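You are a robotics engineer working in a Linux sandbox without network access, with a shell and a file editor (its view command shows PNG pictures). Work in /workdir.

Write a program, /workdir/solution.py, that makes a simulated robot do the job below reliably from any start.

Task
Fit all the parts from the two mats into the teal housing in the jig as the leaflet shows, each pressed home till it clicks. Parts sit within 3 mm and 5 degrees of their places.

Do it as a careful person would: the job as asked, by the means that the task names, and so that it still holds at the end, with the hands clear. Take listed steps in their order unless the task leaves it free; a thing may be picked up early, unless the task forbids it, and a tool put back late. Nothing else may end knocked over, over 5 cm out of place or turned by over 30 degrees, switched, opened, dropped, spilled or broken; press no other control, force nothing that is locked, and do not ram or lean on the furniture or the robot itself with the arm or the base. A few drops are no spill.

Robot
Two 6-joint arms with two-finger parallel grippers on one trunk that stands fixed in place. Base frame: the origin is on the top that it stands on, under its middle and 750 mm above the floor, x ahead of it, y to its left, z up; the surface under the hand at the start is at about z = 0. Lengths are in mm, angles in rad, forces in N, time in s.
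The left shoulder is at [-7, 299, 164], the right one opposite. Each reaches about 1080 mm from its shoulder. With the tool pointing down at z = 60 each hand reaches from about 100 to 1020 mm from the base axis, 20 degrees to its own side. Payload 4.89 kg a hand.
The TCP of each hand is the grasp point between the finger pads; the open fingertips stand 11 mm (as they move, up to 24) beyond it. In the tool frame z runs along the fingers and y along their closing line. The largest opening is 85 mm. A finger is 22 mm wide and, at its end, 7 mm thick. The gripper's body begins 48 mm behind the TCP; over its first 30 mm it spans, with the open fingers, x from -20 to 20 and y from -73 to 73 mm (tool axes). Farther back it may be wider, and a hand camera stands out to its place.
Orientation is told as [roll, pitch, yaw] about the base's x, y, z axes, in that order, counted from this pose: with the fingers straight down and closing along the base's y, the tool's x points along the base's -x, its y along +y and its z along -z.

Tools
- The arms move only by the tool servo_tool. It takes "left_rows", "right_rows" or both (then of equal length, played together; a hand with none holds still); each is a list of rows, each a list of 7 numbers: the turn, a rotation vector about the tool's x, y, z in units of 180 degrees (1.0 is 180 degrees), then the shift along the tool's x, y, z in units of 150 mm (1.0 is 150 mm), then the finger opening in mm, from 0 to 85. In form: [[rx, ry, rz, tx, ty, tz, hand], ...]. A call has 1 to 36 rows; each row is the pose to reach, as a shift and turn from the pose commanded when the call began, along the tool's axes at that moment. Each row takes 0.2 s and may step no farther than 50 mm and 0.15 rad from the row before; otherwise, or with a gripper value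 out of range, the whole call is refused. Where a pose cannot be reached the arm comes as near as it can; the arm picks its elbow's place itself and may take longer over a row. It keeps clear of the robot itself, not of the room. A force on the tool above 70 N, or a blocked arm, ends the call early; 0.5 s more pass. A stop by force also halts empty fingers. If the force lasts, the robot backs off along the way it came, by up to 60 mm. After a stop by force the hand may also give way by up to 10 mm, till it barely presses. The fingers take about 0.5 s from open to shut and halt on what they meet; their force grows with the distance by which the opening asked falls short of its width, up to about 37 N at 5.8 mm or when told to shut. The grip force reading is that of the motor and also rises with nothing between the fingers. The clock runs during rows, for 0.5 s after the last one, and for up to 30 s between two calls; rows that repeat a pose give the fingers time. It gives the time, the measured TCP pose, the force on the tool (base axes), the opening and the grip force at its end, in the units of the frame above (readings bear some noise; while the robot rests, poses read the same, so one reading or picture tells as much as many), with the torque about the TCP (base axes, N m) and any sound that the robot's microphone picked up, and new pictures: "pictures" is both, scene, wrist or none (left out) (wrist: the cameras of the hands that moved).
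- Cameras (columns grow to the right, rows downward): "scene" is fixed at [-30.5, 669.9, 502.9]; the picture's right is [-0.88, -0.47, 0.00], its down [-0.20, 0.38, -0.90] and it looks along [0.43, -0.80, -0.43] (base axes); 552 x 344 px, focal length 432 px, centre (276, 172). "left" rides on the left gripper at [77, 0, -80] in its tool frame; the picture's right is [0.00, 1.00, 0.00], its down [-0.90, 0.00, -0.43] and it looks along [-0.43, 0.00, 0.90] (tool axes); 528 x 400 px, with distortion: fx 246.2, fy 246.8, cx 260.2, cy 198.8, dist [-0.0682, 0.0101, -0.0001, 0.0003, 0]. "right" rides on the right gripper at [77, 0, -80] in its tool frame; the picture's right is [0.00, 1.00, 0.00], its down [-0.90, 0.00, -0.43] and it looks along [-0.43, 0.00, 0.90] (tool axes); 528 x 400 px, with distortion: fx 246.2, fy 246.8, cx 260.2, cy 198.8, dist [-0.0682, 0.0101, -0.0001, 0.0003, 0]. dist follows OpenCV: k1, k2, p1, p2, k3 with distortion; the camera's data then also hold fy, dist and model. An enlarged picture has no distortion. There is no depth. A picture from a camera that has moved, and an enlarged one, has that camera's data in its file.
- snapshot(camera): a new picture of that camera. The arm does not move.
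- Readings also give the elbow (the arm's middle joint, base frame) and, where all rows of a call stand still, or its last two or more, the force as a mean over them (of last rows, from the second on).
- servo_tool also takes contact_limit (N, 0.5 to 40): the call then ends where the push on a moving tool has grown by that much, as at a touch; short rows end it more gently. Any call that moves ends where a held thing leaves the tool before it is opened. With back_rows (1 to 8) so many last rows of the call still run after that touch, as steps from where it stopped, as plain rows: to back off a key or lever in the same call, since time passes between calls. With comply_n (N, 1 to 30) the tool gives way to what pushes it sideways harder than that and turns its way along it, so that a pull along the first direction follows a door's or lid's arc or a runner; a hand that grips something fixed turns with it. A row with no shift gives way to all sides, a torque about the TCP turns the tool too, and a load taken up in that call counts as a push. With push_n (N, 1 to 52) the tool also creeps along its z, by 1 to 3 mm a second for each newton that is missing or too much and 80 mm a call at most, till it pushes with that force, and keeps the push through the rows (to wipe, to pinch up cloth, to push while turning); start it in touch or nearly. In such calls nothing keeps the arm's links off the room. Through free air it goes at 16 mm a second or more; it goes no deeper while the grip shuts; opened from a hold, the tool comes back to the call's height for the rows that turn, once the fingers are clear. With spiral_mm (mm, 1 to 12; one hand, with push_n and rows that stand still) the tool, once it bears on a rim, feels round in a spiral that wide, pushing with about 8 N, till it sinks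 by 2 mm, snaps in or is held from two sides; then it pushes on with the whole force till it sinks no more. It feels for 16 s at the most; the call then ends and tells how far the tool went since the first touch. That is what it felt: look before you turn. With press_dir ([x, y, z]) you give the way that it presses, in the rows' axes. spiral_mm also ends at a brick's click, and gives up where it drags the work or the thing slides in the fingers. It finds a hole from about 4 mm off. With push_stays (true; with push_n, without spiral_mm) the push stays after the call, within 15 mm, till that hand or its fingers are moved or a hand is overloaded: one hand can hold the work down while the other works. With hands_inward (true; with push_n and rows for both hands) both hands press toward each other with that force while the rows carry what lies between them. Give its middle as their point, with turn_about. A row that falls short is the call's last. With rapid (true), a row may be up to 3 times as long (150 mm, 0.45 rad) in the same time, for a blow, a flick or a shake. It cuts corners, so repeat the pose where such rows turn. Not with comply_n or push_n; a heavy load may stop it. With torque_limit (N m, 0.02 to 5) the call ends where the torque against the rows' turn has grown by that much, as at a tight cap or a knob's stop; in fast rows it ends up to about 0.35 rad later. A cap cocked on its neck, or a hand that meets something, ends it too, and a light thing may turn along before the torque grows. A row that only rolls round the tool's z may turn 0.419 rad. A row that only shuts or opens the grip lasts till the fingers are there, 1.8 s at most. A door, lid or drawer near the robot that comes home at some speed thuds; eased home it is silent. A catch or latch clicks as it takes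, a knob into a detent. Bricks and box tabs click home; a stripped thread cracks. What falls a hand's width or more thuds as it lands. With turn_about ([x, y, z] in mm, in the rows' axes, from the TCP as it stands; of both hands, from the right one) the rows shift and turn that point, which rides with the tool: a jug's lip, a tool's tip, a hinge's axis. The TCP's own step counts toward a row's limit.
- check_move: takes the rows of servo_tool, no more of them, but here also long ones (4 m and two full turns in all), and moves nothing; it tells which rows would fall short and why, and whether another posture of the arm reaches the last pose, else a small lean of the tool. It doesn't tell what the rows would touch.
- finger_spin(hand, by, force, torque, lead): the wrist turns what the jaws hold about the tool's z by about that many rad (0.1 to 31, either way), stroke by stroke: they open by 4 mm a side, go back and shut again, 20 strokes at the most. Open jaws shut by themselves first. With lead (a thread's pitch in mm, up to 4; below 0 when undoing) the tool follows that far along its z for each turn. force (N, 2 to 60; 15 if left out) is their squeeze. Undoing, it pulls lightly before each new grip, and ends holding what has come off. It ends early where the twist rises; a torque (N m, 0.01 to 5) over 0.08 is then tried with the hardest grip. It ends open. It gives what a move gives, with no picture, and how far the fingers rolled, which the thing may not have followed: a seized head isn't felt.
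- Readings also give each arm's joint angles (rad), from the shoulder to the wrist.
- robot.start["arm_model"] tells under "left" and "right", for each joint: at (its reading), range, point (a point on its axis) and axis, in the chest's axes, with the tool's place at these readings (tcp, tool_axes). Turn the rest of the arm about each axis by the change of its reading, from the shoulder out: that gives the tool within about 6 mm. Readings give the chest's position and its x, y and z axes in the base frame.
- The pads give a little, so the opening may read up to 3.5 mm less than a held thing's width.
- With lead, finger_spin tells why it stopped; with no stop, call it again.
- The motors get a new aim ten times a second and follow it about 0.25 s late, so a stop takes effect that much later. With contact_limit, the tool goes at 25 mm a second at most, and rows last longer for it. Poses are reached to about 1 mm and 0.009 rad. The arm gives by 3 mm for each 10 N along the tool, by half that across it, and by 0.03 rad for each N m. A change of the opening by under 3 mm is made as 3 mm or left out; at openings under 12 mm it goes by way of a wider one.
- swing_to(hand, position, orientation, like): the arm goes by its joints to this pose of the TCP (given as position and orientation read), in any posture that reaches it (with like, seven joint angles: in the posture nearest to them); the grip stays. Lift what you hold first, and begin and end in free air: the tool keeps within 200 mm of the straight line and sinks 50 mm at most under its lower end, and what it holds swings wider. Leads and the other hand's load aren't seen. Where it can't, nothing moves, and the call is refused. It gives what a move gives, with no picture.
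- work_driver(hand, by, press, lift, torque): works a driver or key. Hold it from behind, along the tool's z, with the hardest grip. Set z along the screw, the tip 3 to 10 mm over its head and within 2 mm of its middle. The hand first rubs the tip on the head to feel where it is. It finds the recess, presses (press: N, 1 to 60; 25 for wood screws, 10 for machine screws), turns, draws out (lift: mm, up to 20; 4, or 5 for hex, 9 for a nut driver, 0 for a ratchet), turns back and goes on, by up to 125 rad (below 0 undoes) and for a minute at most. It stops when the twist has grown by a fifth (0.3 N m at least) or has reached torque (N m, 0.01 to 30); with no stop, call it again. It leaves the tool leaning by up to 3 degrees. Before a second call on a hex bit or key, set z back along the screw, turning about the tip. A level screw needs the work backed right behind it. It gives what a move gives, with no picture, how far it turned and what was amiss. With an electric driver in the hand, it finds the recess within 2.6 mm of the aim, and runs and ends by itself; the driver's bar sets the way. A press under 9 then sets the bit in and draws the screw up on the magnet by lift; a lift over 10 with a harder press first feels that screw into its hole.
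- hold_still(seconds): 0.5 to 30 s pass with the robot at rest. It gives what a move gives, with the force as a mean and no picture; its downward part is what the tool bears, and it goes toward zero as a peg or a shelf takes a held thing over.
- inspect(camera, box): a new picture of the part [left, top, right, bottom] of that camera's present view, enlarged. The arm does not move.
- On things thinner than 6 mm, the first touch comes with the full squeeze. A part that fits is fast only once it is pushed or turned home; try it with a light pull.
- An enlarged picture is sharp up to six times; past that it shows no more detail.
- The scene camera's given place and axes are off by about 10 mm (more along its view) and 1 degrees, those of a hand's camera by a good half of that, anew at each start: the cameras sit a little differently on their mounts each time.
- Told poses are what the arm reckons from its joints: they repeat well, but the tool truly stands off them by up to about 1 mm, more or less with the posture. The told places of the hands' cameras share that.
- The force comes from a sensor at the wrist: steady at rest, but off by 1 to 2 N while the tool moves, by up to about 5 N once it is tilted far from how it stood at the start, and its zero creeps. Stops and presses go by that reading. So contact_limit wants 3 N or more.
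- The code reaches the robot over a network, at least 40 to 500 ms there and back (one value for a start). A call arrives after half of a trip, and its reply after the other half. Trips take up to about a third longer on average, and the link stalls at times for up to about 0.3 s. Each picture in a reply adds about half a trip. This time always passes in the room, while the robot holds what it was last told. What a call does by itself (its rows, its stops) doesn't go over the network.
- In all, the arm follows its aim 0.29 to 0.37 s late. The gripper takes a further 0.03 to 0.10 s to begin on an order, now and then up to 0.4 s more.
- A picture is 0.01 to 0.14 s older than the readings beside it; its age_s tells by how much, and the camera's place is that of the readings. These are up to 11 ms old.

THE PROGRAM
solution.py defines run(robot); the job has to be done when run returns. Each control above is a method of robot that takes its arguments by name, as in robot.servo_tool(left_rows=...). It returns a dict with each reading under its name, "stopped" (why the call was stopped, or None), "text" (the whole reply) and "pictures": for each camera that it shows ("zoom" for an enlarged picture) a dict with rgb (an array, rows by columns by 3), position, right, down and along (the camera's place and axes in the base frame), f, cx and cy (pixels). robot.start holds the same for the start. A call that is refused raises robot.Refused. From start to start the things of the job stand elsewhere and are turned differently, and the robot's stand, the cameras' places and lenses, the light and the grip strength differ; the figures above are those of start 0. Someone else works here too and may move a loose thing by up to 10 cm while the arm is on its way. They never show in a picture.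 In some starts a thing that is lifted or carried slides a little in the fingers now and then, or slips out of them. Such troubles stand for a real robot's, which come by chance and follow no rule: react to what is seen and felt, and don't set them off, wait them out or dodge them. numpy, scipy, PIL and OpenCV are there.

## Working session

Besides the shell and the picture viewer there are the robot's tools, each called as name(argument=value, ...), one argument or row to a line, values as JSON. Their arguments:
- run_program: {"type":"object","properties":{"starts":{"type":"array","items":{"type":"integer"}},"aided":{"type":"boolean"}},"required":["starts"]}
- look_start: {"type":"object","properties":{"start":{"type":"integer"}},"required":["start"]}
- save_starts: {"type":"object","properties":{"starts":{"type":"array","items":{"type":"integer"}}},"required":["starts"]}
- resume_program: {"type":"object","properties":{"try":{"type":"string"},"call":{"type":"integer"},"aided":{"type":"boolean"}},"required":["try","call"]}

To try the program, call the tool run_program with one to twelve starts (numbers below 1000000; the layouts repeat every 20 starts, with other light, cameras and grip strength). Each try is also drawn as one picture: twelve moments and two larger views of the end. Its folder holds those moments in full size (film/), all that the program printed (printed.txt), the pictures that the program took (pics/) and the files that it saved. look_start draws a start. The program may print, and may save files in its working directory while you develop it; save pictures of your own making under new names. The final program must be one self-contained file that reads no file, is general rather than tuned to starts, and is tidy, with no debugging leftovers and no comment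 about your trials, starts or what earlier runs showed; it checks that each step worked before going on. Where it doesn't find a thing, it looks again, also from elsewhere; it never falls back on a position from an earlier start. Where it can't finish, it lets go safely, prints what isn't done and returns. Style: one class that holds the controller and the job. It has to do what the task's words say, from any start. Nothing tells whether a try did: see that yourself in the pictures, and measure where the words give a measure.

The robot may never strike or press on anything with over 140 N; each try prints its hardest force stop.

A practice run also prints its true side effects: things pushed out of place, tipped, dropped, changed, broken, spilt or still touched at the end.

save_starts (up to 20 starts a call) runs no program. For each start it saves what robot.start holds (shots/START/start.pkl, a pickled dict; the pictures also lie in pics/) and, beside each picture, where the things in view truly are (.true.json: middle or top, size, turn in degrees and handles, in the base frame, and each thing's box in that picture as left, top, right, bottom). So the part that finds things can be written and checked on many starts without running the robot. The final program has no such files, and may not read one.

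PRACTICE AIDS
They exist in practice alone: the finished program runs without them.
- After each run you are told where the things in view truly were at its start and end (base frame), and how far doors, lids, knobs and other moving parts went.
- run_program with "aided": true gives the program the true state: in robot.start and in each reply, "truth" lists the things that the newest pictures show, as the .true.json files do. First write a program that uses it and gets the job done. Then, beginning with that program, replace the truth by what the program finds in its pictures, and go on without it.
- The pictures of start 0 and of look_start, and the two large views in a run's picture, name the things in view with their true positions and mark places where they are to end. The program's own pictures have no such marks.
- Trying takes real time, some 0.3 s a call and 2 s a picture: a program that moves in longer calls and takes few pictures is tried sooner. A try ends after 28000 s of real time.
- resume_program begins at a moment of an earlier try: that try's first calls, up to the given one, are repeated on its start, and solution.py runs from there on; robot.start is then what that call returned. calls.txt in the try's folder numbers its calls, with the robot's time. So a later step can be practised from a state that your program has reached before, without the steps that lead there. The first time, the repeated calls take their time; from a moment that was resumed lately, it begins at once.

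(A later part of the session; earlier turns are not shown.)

View /workdir/dev/hous_v.png

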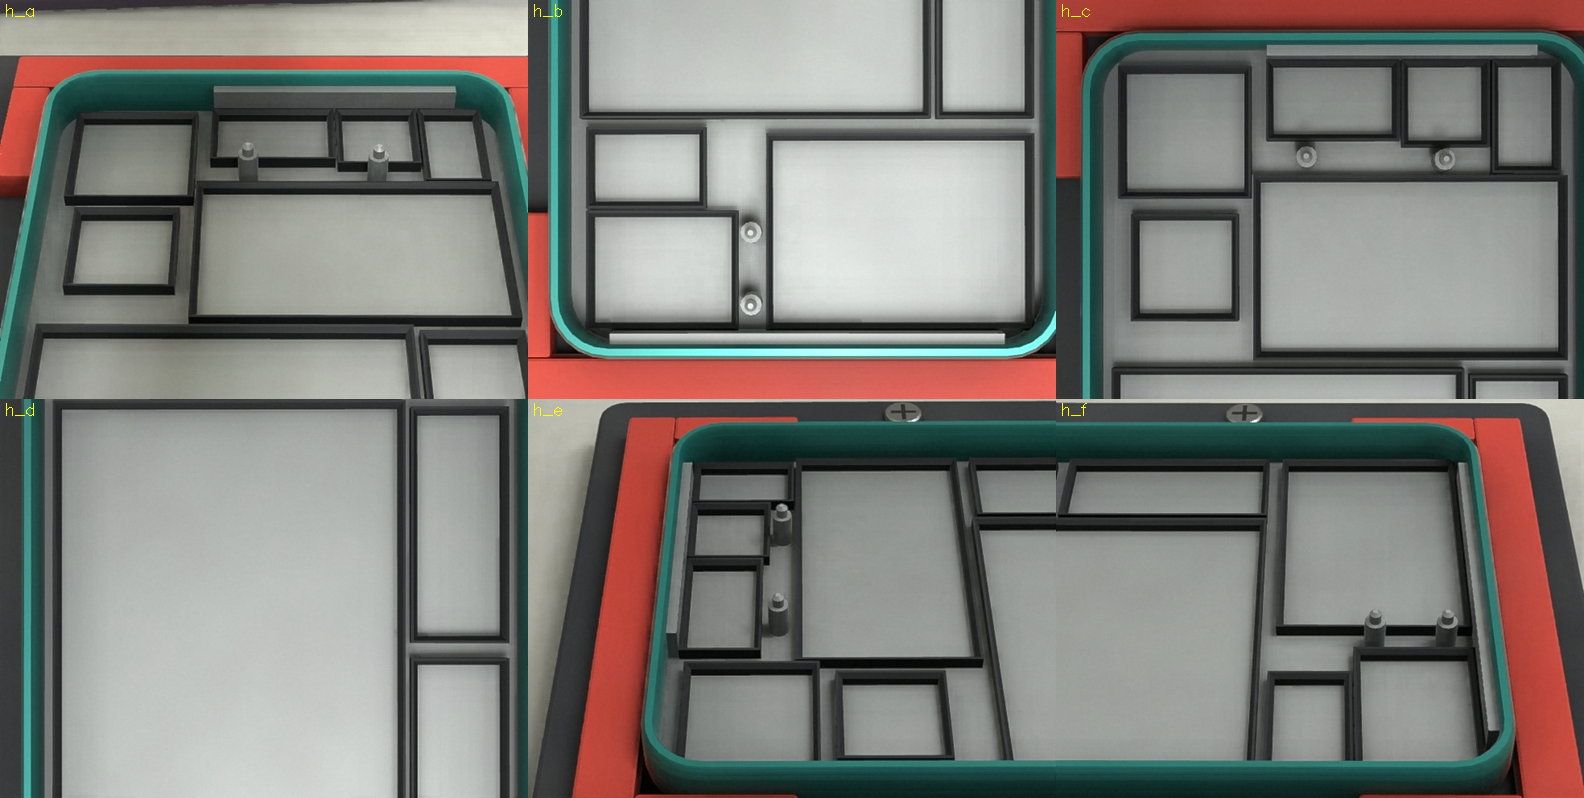

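View /workdir/dev/b.png

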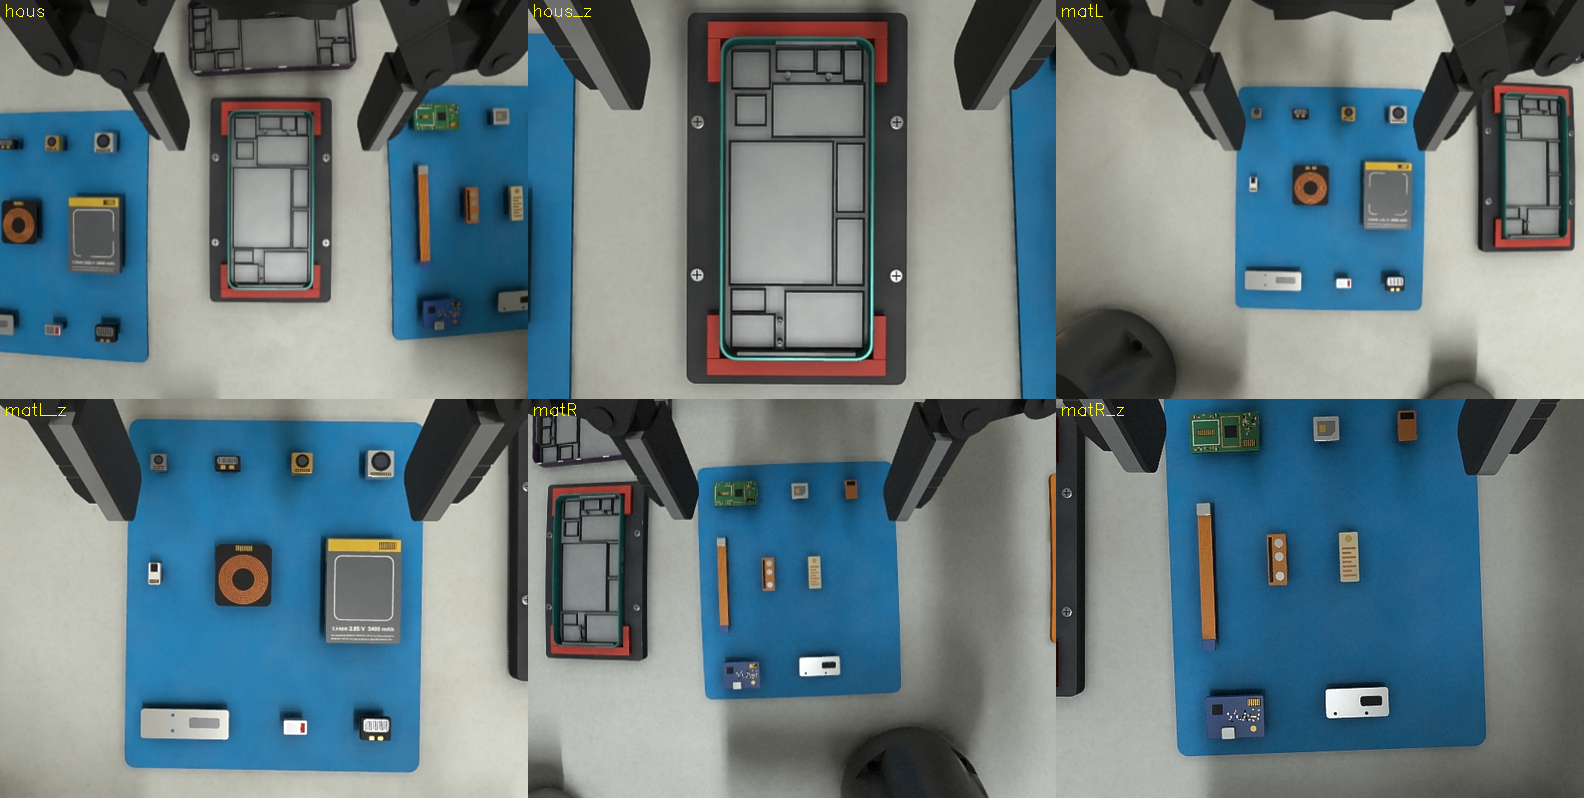

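View /workdir/dev/leaf0.png

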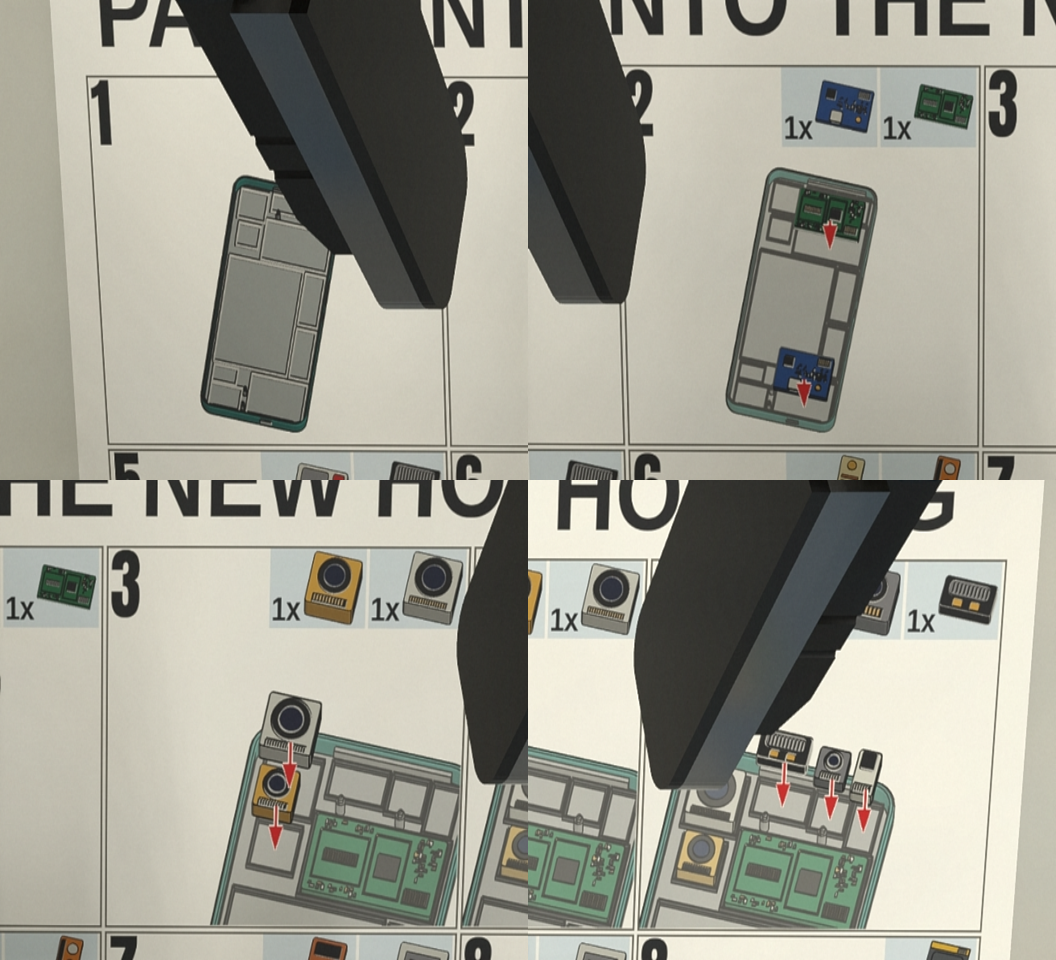

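View /workdir/dev/leaf1.png

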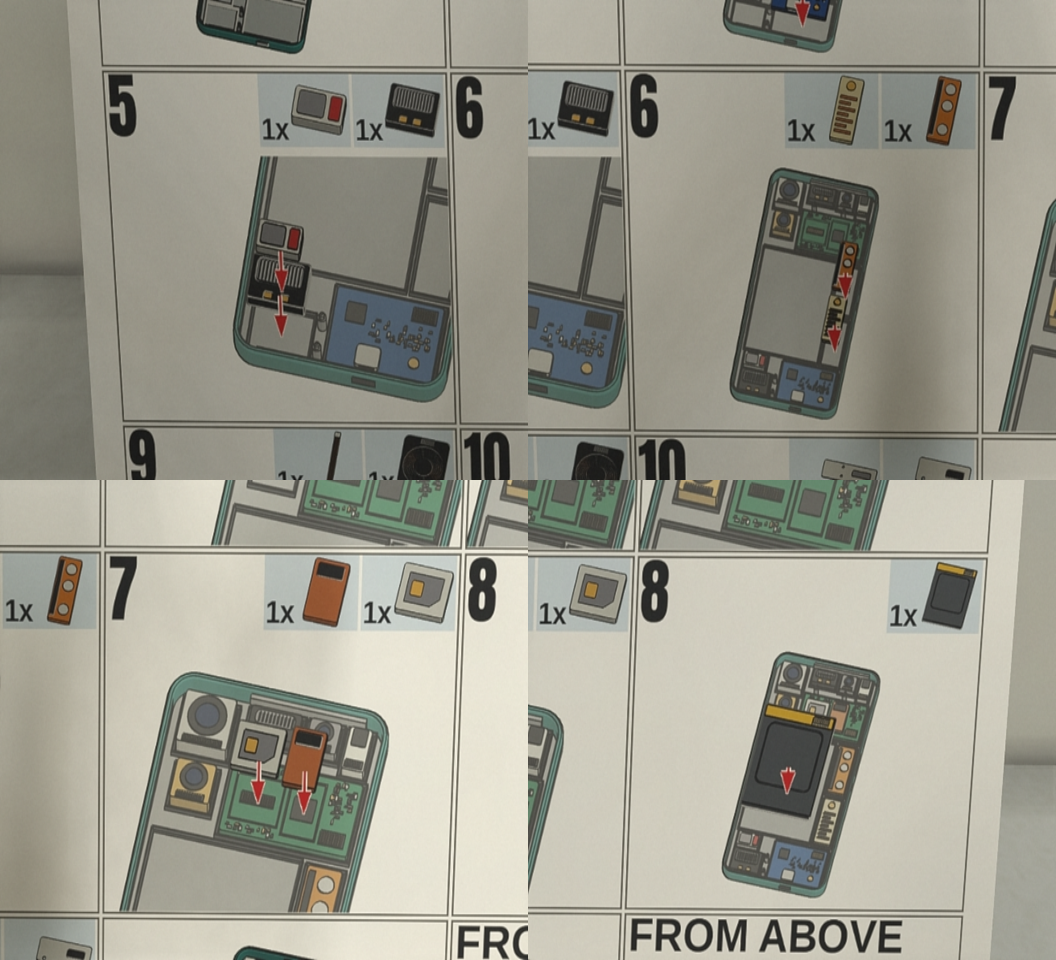

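View /workdir/dev/leaf2.png

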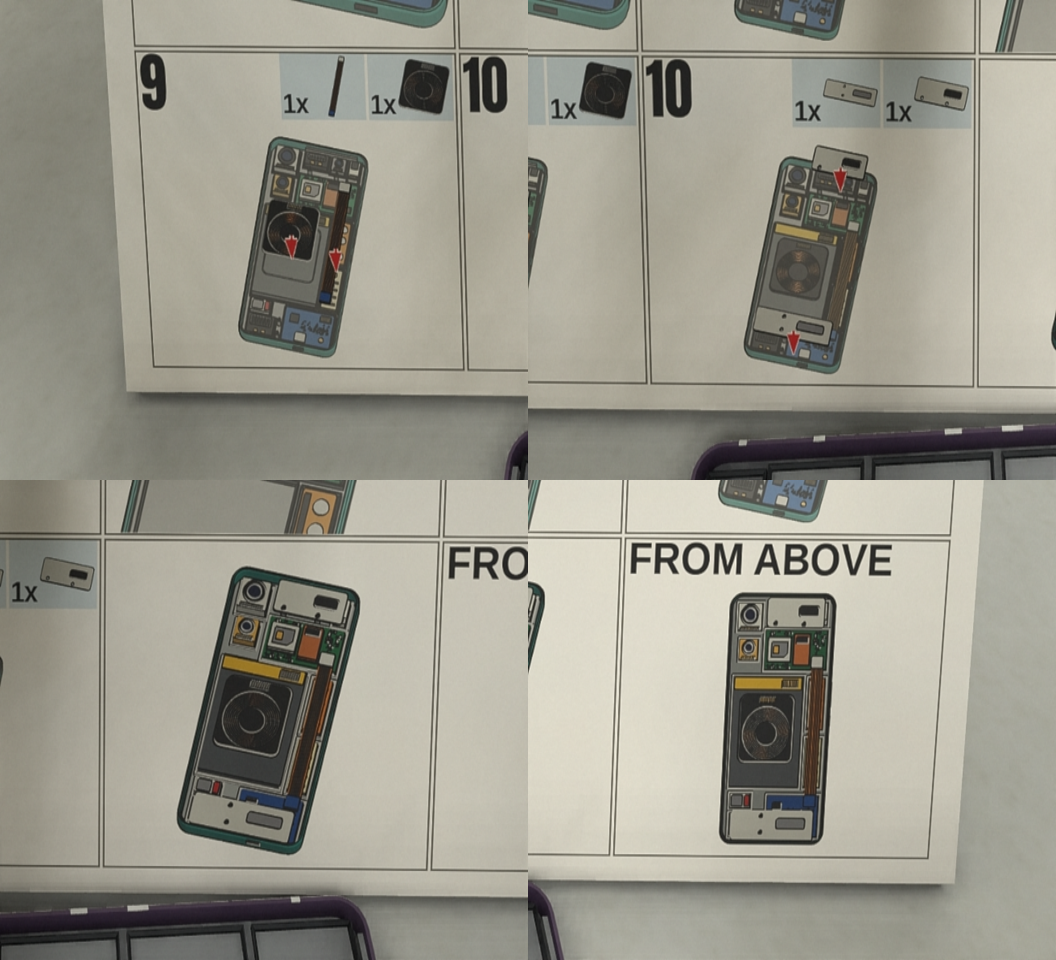

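```bash
cd /workdir; for r in 006 007; do sed -n '/^def run/,$p' runs/${r}_start0/solution.py; head -70 runs/${r}_start0/printed.txt | cut -c1-200; done
```

```text
def run(robot):
    b=B(robot); h='left'
    b.go(h,[330,-50,90],RPY(),op=20,hold=2)
    p0,Rr=b.pose(h); c=np.zeros(6)
    def mv(d,tag='',rows=None,**kw):
        d=np.array(d,float); c[:]+=d
        row=[*(R0.T@d[3:]/1000/np.pi),*(R0.T@d[:3]/150),20]
        l=robot.servo_tool(left_rows=[[float(v) for v in row]],**kw); b.last=l
        p,R=b.pose(h); e=np.r_[p-p0,Rot.from_matrix(R@Rr.T).as_rotvec()*1000]
        print(tag,l['clock'],'cmd',c,'err',e-c,l['left_joint angles'])
    for ax in (0,1,2,5):
        print('axis',ax); s=np.eye(6)[ax]*(.25 if ax<3 else 2.5)
        for k in range(7): mv(s)
        for k in range(10): mv(-s)
        for k in range(3): mv(s)
    print('hold'); 
    for k in range(3): mv(np.zeros(6))
    print('big')
    for k in range(3):
        mv([0,0,10,0,0,0]); mv([0,0,-10,0,0,0])
    for k in range(3):
        mv([3,3,3,0,0,0]); mv([-3,-3,-3,0,0,0])
axis 0
 3.5 cmd [0.25 0.   0.   0.   0.   0.  ] err [-0.15  0.1   0.    0.    0.    0.  ] [0.799, 0.278, 0.0, 1.953, 2.231, 1.569, 0.801]
 4.4 cmd [0.5 0.  0.  0.  0.  0. ] err [-0.4  0.1  0.   0.   0.   0. ] [0.799, 0.278, 0.0, 1.953, 2.231, 1.569, 0.801]
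 5.4 cmd [0.75 0.   0.   0.   0.   0.  ] err [-0.65  0.1   0.    0.    0.    0.  ] [0.799, 0.278, 0.0, 1.953, 2.231, 1.569, 0.801]
 6.3 cmd [1. 0. 0. 0. 0. 0.] err [-0.9  0.1  0.   0.   0.   0. ] [0.799, 0.278, 0.0, 1.953, 2.231, 1.569, 0.801]
 7.3 cmd [1.25 0.   0.   0.   0.   0.  ] err [-0.55  0.6   0.1   0.    0.    0.  ] [0.798, 0.278, 0.0, 1.953, 2.231, 1.569, 0.799]
 8.3 cmd [1.5 0.  0.  0.  0.  0. ] err [-0.8  0.6  0.1  0.   0.   0. ] [0.798, 0.278, 0.0, 1.953, 2.231, 1.569, 0.799]
 9.2 cmd [1.75 0.   0.   0.   0.   0.  ] err [-1.05  0.6   0.1   0.    0.    0.  ] [0.798, 0.278, 0.0, 1.953, 2.231, 1.569, 0.799]
 10.2 cmd [1.5 0.  0.  0.  0.  0. ] err [-0.8  0.6  0.1  0.   0.   0. ] [0.798, 0.278, 0.0, 1.953, 2.231, 1.569, 0.799]
 11.2 cmd [1.25 0.   0.   0.   0.   0.  ] err [-0.55  0.6   0.1   0.    0.    0.  ] [0.798, 0.278, 0.0, 1.953, 2.231, 1.569, 0.799]
 12.1 cmd [1. 0. 0. 0. 0. 0.] err [-0.3  0.6  0.1  0.   0.   0. ] [0.798, 0.278, 0.0, 1.953, 2.231, 1.569, 0.799]
 13.1 cmd [0.75 0.   0.   0.   0.   0.  ] err [-0.75  0.1   0.1   0.    0.    0.  ] [0.799, 0.278, 0.0, 1.953, 2.231, 1.569, 0.801]
 14.0 cmd [0.5 0.  0.  0.  0.  0. ] err [-0.5  0.1  0.1  0.   0.   0. ] [0.799, 0.278, 0.0, 1.955, 2.231, 1.569, 0.801]
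 15.0 cmd [0.25 0.   0.   0.   0.   0.  ] err [-0.25  0.1   0.1   0.    0.    0.  ] [0.799, 0.278, 0.0, 1.953, 2.231, 1.569, 0.801]
 15.9 cmd [0. 0. 0. 0. 0. 0.] err [0.  0.1 0.1 0.  0.  0. ] [0.799, 0.278, 0.0, 1.953, 2.231, 1.569, 0.801]
 16.9 cmd [-0.25  0.    0.    0.    0.    0.  ] err [0.25 0.1  0.1  0.   0.   0.  ] [0.799, 0.278, 0.0, 1.955, 2.231, 1.569, 0.801]
 17.9 cmd [-0.5  0.   0.   0.   0.   0. ] err [0.5 0.1 0.1 0.  0.  0. ] [0.799, 0.278, 0.0, 1.955, 2.231, 1.569, 0.801]
 18.8 cmd [-0.75  0.    0.    0.    0.    0.  ] err [-0.55  0.6   0.    0.    0.    0.  ] [0.801, 0.276, 0.0, 1.957, 2.231, 1.569, 0.801]
 19.8 cmd [-0.5  0.   0.   0.   0.   0. ] err [-0.8  0.6 -0.1  0.   0.   0. ] [0.801, 0.276, 0.0, 1.957, 2.231, 1.569, 0.801]
 20.8 cmd [-0.25  0.    0.    0.    0.    0.  ] err [0.15 0.1  0.1  0.   0.   0.  ] [0.799, 0.278, 0.0, 1.953, 2.231, 1.569, 0.801]
 21.7 cmd [0. 0. 0. 0. 0. 0.] err [-0.1  0.1  0.1  0.   0.   0. ] [0.799, 0.278, 0.0, 1.955, 2.231, 1.569, 0.801]
axis 1
 22.7 cmd [0.   0.25 0.   0.   0.   0.  ] err [-0.1  -0.15  0.1   0.    0.    0.  ] [0.799, 0.278, 0.0, 1.955, 2.231, 1.569, 0.801]
 23.6 cmd [0.  0.5 0.  0.  0.  0. ] err [-0.5  0.4  0.   0.   0.   0. ] [0.799, 0.276, 0.0, 1.957, 2.231, 1.569, 0.799]
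 24.6 cmd [0.   0.75 0.   0.   0.   0.  ] err [-0.6   0.15 -0.1   0.    0.    0.  ] [0.799, 0.276, 0.0, 1.957, 2.231, 1.569, 0.799]
 25.6 cmd [0. 1. 0. 0. 0. 0.] err [-0.6 -0.1 -0.1  0.   0.   0. ] [0.799, 0.276, 0.0, 1.957, 2.231, 1.569, 0.799]
 26.5 cmd [0.   1.25 0.   0.   0.   0.  ] err [-0.6  -0.35 -0.1   0.    0.    0.  ] [0.799, 0.276, 0.0, 1.957, 2.231, 1.569, 0.799]
 27.5 cmd [0.  1.5 0.  0.  0.  0. ] err [-0.5 -0.6 -0.1  0.   0.   0. ] [0.799, 0.276, 0.0, 1.957, 2.231, 1.569, 0.799]
 28.4 cmd [0.   1.75 0.   0.   0.   0.  ] err [-0.6  -0.85 -0.1   0.    0.    0.  ] [0.799, 0.276, 0.0, 1.957, 2.231, 1.569, 0.799]
 29.4 cmd [0.  1.5 0.  0.  0.  0. ] err [-0.6 -0.6 -0.1  0.   0.   0. ] [0.799, 0.276, 0.0, 1.957, 2.231, 1.569, 0.799]
 30.4 cmd [0.   1.25 0.   0.   0.   0.  ] err [-0.6  -0.35 -0.1   0.    0.    0.  ] [0.799, 0.276, 0.0, 1.957, 2.231, 1.569, 0.799]
 31.3 cmd [0. 1. 0. 0. 0. 0.] err [-0.6 -0.1 -0.1  0.   0.   0. ] [0.799, 0.276, 0.0, 1.957, 2.231, 1.569, 0.799]
 32.3 cmd [0.   0.75 0.   0.   0.   0.  ] err [-0.5   0.15 -0.1   0.    0.    0.  ] [0.799, 0.276, 0.0, 1.957, 2.231, 1.569, 0.799]
 33.2 cmd [0.  0.5 0.  0.  0.  0. ] err [-0.6  0.4 -0.1  0.   0.   0. ] [0.799, 0.276, 0.0, 1.957, 2.231, 1.569, 0.799]
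 34.2 cmd [0.   0.25 0.   0.   0.   0.  ] err [-0.6   0.65 -0.1   0.    0.    0.  ] [0.799, 0.276, 0.0, 1.957, 2.231, 1.569, 0.799]
 35.2 cmd [0. 0. 0. 0. 0. 0.] err [-0.2  0.  -0.1  0.   0.   0. ] [0.799, 0.278, 0.0, 1.953, 2.231, 1.569, 0.801]
 36.1 cmd [ 0.   -0.25  0.    0.    0.    0.  ] err [-0.2   0.25  0.    0.    0.    0.  ] [0.799, 0.278, 0.0, 1.955, 2.231, 1.569, 0.801]
 37.1 cmd [ 0.  -0.5  0.   0.   0.   0. ] err [-0.2  0.6  0.   0.   0.   0. ] [0.799, 0.278, 0.0, 1.955, 2.231, 1.569, 0.801]
 38.1 cmd [ 0.   -0.75  0.    0.    0.    0.  ] err [-0.2   0.75  0.    0.    0.    0.  ] [0.799, 0.278, 0.0, 1.955, 2.231, 1.569, 0.801]
 39.0 cmd [ 0.  -0.5  0.   0.   0.   0. ] err [-0.2  0.6  0.   0.   0.   0. ] [0.799, 0.278, 0.0, 1.955, 2.231, 1.569, 0.801]
 40.0 cmd [ 0.   -0.25  0.    0.    0.    0.  ] err [-0.2   0.25  0.    0.    0.    0.  ] [0.799, 0.278, 0.0, 1.955, 2.231, 1.569, 0.801]
 41.0 cmd [0. 0. 0. 0. 0. 0.] err [-0.2  0.   0.   0.   0.   0. ] [0.799, 0.278, 0.0, 1.955, 2.231, 1.569, 0.801]
axis 2
 41.9 cmd [0.   0.   0.25 0.   0.   0.  ] err [-0.2   0.   -0.25  0.    0.    0.  ] [0.799, 0.278, 0.0, 1.955, 2.231, 1.569, 0.801]
 42.9 cmd [0.  0.  0.5 0.  0.  0. ] err [-0.2  0.  -0.5  0.   0.   0. ] [0.799, 0.278, 0.0, 1.955, 2.231, 1.569, 0.801]
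 43.8 cmd [0.   0.   0.75 0.   0.   0.  ] err [-0.1   0.1   0.15  0.    0.    0.  ] [0.799, 0.276, 0.0, 1.953, 2.227, 1.569, 0.801]
 44.8 cmd [0. 0. 1. 0. 0. 0.] err [-0.1  0.1 -0.2  0.   0.   0. ] [0.799, 0.276, 0.0, 1.953, 2.227, 1.569, 0.801]
 45.8 cmd [0.   0.   1.25 0.   0.   0.  ] err [-0.1   0.1  -0.35  0.    0.    0.  ] [0.799, 0.276, 0.0, 1.953, 2.227, 1.569, 0.801]
 46.7 cmd [0.  0.  1.5 0.  0.  0. ] err [-0.1  0.1 -0.7  0.   0.   0. ] [0.799, 0.276, 0.0, 1.953, 2.227, 1.569, 0.801]
 47.7 cmd [0.   0.   1.75 0.   0.   0.  ] err [-0.1   0.1  -0.95  0.    0.    0.  ] [0.799, 0.276, 0.0, 1.953, 2.227, 1.569, 0.801]
 48.6 cmd [0.  0.  1.5 0.  0.  0. ] err [-0.1  0.1 -0.7  0.   0.   0. ] [0.799, 0.276, 0.0, 1.953, 2.227, 1.569, 0.801]
 49.6 cmd [0.   0.   1.25 0.   0.   0.  ] err [-0.1   0.1  -0.45  0.    0.    0.  ] [0.799, 0.276, 0.0, 1.953, 2.227, 1.569, 0.801]
 50.6 cmd [0. 0. 1. 0. 0. 0.] err [-0.1  0.1 -0.2  0.   0.   0. ] [0.799, 0.276, 0.0, 1.953, 2.227, 1.569, 0.801]
 51.5 cmd [0.   0.   0.75 0.   0.   0.  ] err [-0.1   0.1   0.05  0.    0.    0.  ] [0.799, 0.276, 0.0, 1.953, 2.227, 1.569, 0.801]
 52.5 cmd [0.  0.  0.5 0.  0.  0. ] err [-0.1  0.1  0.3  0.   0.   0. ] [0.799, 0.276, 0.0, 1.953, 2.227, 1.569, 0.801]
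 53.4 cmd [0.   0.   0.25 0.   0.   0.  ] err [-0.1   0.   -0.45  0.    0.    0.  ] [0.799, 0.278, 0.0, 1.955, 2.231, 1.569, 0.801]
 54.4 cmd [0. 0. 0. 0. 0. 0.] err [-0.1  0.  -0.1  0.   0.   0. ] [0.799, 0.278, 0.0, 1.955, 2.231, 1.569, 0.801]
 55.4 cmd [ 0.    0.   -0.25  0.    0.    0.  ] err [-0.1   0.    0.15  0.    0.    0.  ] [0.799, 0.278, 0.0, 1.955, 2.231, 1.569, 0.801]
 56.3 cmd [ 0.   0.  -0.5  0.   0.   0. ] err [-0.1  0.   0.4  0.   0.   0. ] [0.799, 0.278, 0.0, 1.955, 2.231, 1.569, 0.801]
 57.3 cmd [ 0.    0.   -0.75  0.    0.    0.  ] err [-0.1   0.    0.65  0.    0.    0.  ] [0.799, 0.278, 0.0, 1.955, 2.231, 1.569, 0.801]
 58.2 cmd [ 0.   0.  -0.5  0.   0.   0. ] err [-0.1  0.   0.4  0.   0.   0. ] [0.799, 0.278, 0.0, 1.955, 2.231, 1.569, 0.801]
 59.2 cmd [ 0.    0.   -0.25  0.    0.    0.  ] err [-0.1   0.    0.15  0.    0.    0.  ] [0.799, 0.278, 0.0, 1.955, 2.231, 1.569, 0.801]
 60.2 cmd [0. 0. 0. 0. 0. 0.] err [-0.1  0.  -0.1  0.   0.   0. ] [0.799, 0.278, 0.0, 1.955, 2.231, 1.569, 0.801]
axis 5
 61.1 cmd [0.  0.  0.  0.  0.  2.5] err [-0.1  0.  -0.1  0.   0.  -2.5] [0.799, 0.278, 0.0, 1.955, 2.231, 1.569, 0.801]
 62.1 cmd [0. 0. 0. 0. 0. 5.] err [-0.1  0.  -0.1  0.   0.  -5. ] [0.799, 0.278, 0.0, 1.955, 2.231, 1.569, 0.801]
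 63.0 cmd [0.  0.  0.  0.  0.  7.5] err [-0.1  0.  -0.1  0.  -0.   1.5] [0.799, 0.278, 0.0, 1.955, 2.231, 1.569, 0.81]
 64.0 cmd [ 0.  0.  0.  0.  0. 10.] err [-0.1  0.  -0.1  0.  -0.  -1. ] [0.799, 0.278, 0.0, 1.955, 2.231, 1.569, 0.81]
 65.0 cmd [ 0.   0.   0.   0.   0.  12.5] err [-0.1  0.  -0.1  0.  -0.  -3.5] [0.799, 0.278, 0.0, 1.955, 2.231, 1.569, 0.81]
 65.9 cmd [ 0.  0.  0.  0.  0. 15.] err [-0.1  0.  -0.1  0.   0.   3. ] [0.799, 0.278, 0.0, 1.955, 2.231, 1.569, 0.819]
def run(robot):
    b=B(robot); h='left'
    p0,Rr=b.pose(h); c=np.zeros(6)
    def mv(ds,**kw):
        ds=np.array(ds,float); ds=np.c_[ds,np.zeros((len(ds),6-ds.shape[1]))]; c[:]+=ds[-1]
        rows=[[float(v) for v in [*(R0.T@d[3:]/1000/np.pi),*(R0.T@d[:3]/150),20]] for d in ds]
        l=robot.servo_tool(left_rows=rows,**kw); b.last=l
        p,R=b.pose(h); e=np.r_[p-p0,Rot.from_matrix(R@Rr.T).as_rotvec()*1000]
        return (e-c)[:3]
    d=np.array([330,-50,120])-p0
    print(mv([d*k/8 for k in range(1,9)]))
    for L in (1.2,2,4,8,16,28):
        print('L',L,' '.join(str(mv([np.array([1,1,1])*L,[0,0,0]])) for k in range(6)))
    for L in (40,):
        print('rapid',L,' '.join(str(mv([np.array([1,1,1])*L,np.array([1,1,1])*L,[0,0,0]],rapid=True)) for k in range(6)))
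    for L in (8,):
        print('hold',L,' '.join(str(mv([np.array([1,1,1])*L,[0,0,0],[0,0,0],[0,0,0]])) for k in range(6)))
    for L in (3,10,30):
        print('z only',L,' '.join(str(mv([np.array([0,0,1])*L,[0,0,0]])) for k in range(6)))
    for L in (3,10):
        print('x only',L,' '.join(str(mv([np.array([1,0,0])*L,[0,0,0]])) for k in range(6)))
    print('slow z',' '.join(str(mv([[0,0,-k*.5] for k in range(1,7)])) for k in range(6)))
    print('slow x',' '.join(str(mv([[k*.3,0,0] for k in range(1,7)])) for k in range(6)))
    print('cl z',' '.join(str(mv([[0,0,-3]],contact_limit=10)) for k in range(6)))
    print('comply',' '.join(str(mv([[.25,0,0]],comply_n=20)) for k in range(8)))
[-0.4 -0.1 -0.3]
L 1.2 [-0.3  0.  -0.3] [-0.5  0.   0.7] [-0.5  0.   0.7] [0.  0.  0.2] [-0.2  0.   0. ] [-0.3 -0.1  0.1]
L 2 [-0.1  0.1 -0.1] [ 0.2 -0.7 -0.2] [ 0.1  0.1 -0.1] [ 0.5 -0.5  0.1] [ 0.1 -0.6  0.7] [-0.1  0.  -0.1]
L 4 [-0.3 -0.2  0.4] [ 0.  -0.3  0. ] [ 0.2 -0.1 -0.1] [ 0.1 -0.2 -0.1] [ 0.3 -0.1  0.3] [ 0.4 -0.1 -0.1]
L 8 [-0.3  0.   0.2] [-0.1 -0.1  0. ] [-0.1 -0.6  0. ] [0.  0.1 0.3] [-0.5 -0.3  0.6] [-0.3 -0.4  0.4]
L 16 [-0.4 -0.1  0.4] [0.  0.3 0.7] [-0.5  0.   0.7] [ 0.2 -0.6 -0.3] [ 0.2 -0.4  0.6] [ 0.2 -0.3  0.6]
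L 28 [ 0.2 -0.4  0.7] [-0.3  0.   0.7] [ 0.  -0.5  0.3] [-0.1 -0.1  0.2] [-0.1 -0.3  0.1] [-0.2 -0.4  0.5]
rapid 40 [-0.3 -0.2 -0.2] [-0.4 -0.1  0. ] [ 0.1 -0.5  0.2] [ 0.1 -0.4  0. ] [0.  0.2 0. ] [-0.2  0.2  0.1]
hold 8 [0.  0.3 0.2] [ 0.1 -0.5  0.1] [-0.1 -0.1  0.3] [-0.2 -0.4 -0.1] [ 0.3 -0.3  0.3] [0.2 0.2 0.4]
z only 3 [0.2 0.1 0.5] [0.1 0.1 0.2] [0.  0.1 0. ] [-0.1  0.2  0.4] [ 0.5 -0.7  0.3] [ 0.5 -0.7  0.1]
z only 10 [ 0.4 -0.6  0.3] [ 0.3 -0.6  0.3] [ 0.2 -0.6  0.6] [ 0.  -0.4  0.6] [-0.3 -0.4  0.3] [-0.4 -0.3  0.6]
z only 30 [-0.3 -0.5  0.8] [-0.2 -0.5  0.7] [-0.4 -0.1  0.7] [-0.1 -0.5  0.2] [-0.2 -0.5  0.2] [-0.1 -0.8  0.6]
x only 3 [-0.3 -0.7  0.5] [0.4 0.1 0.5] [0.3 0.2 0.5] [-0.1  0.2  0.4] [0.  0.  0.4] [ 0.3 -0.2  0.3]
x only 10 [0.2 0.3 0.2] [ 0.3 -0.1  0. ] [ 0.  -0.2 -0.3] [0.3 0.1 0.5] [0.2 0.2 0.4] [0.4 0.  0.2]
slow z [ 0.3 -0.2  0.1] [ 0.3 -0.1  0. ] [ 0.4 -0.2 -0.3] [ 0.3 -0.3  0.6] [0.3 0.  0.5] [ 0.2 -0.3  0.3]
slow x [-0.3 -0.4  0.3] [ 0.1 -0.4  0. ] [-0.7  0.1  0.2] [-0.2  0.   0. ] [0.2 0.1 0. ] [-0.2 -0.4  0. ]
cl z [-0.3 -0.5 -0.3] [-0.4 -0.4  0.4] [-0.3 -0.3  0.3] [-0.4 -0.2  0.2] [-0.4 -0.3  0. ] [-0.1 -0.2  0. ]
comply [-0.45 -0.2  -0.1 ] [ 0.1  0.  -0.2] [-0.15  0.   -0.2 ] [-0.4  0.  -0.2] [-0.65  0.   -0.2 ] [-0.9  0.  -0.2] [ 0.25 -0.2  -0.1 ] [-0.  -0.3 -0.1]
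```

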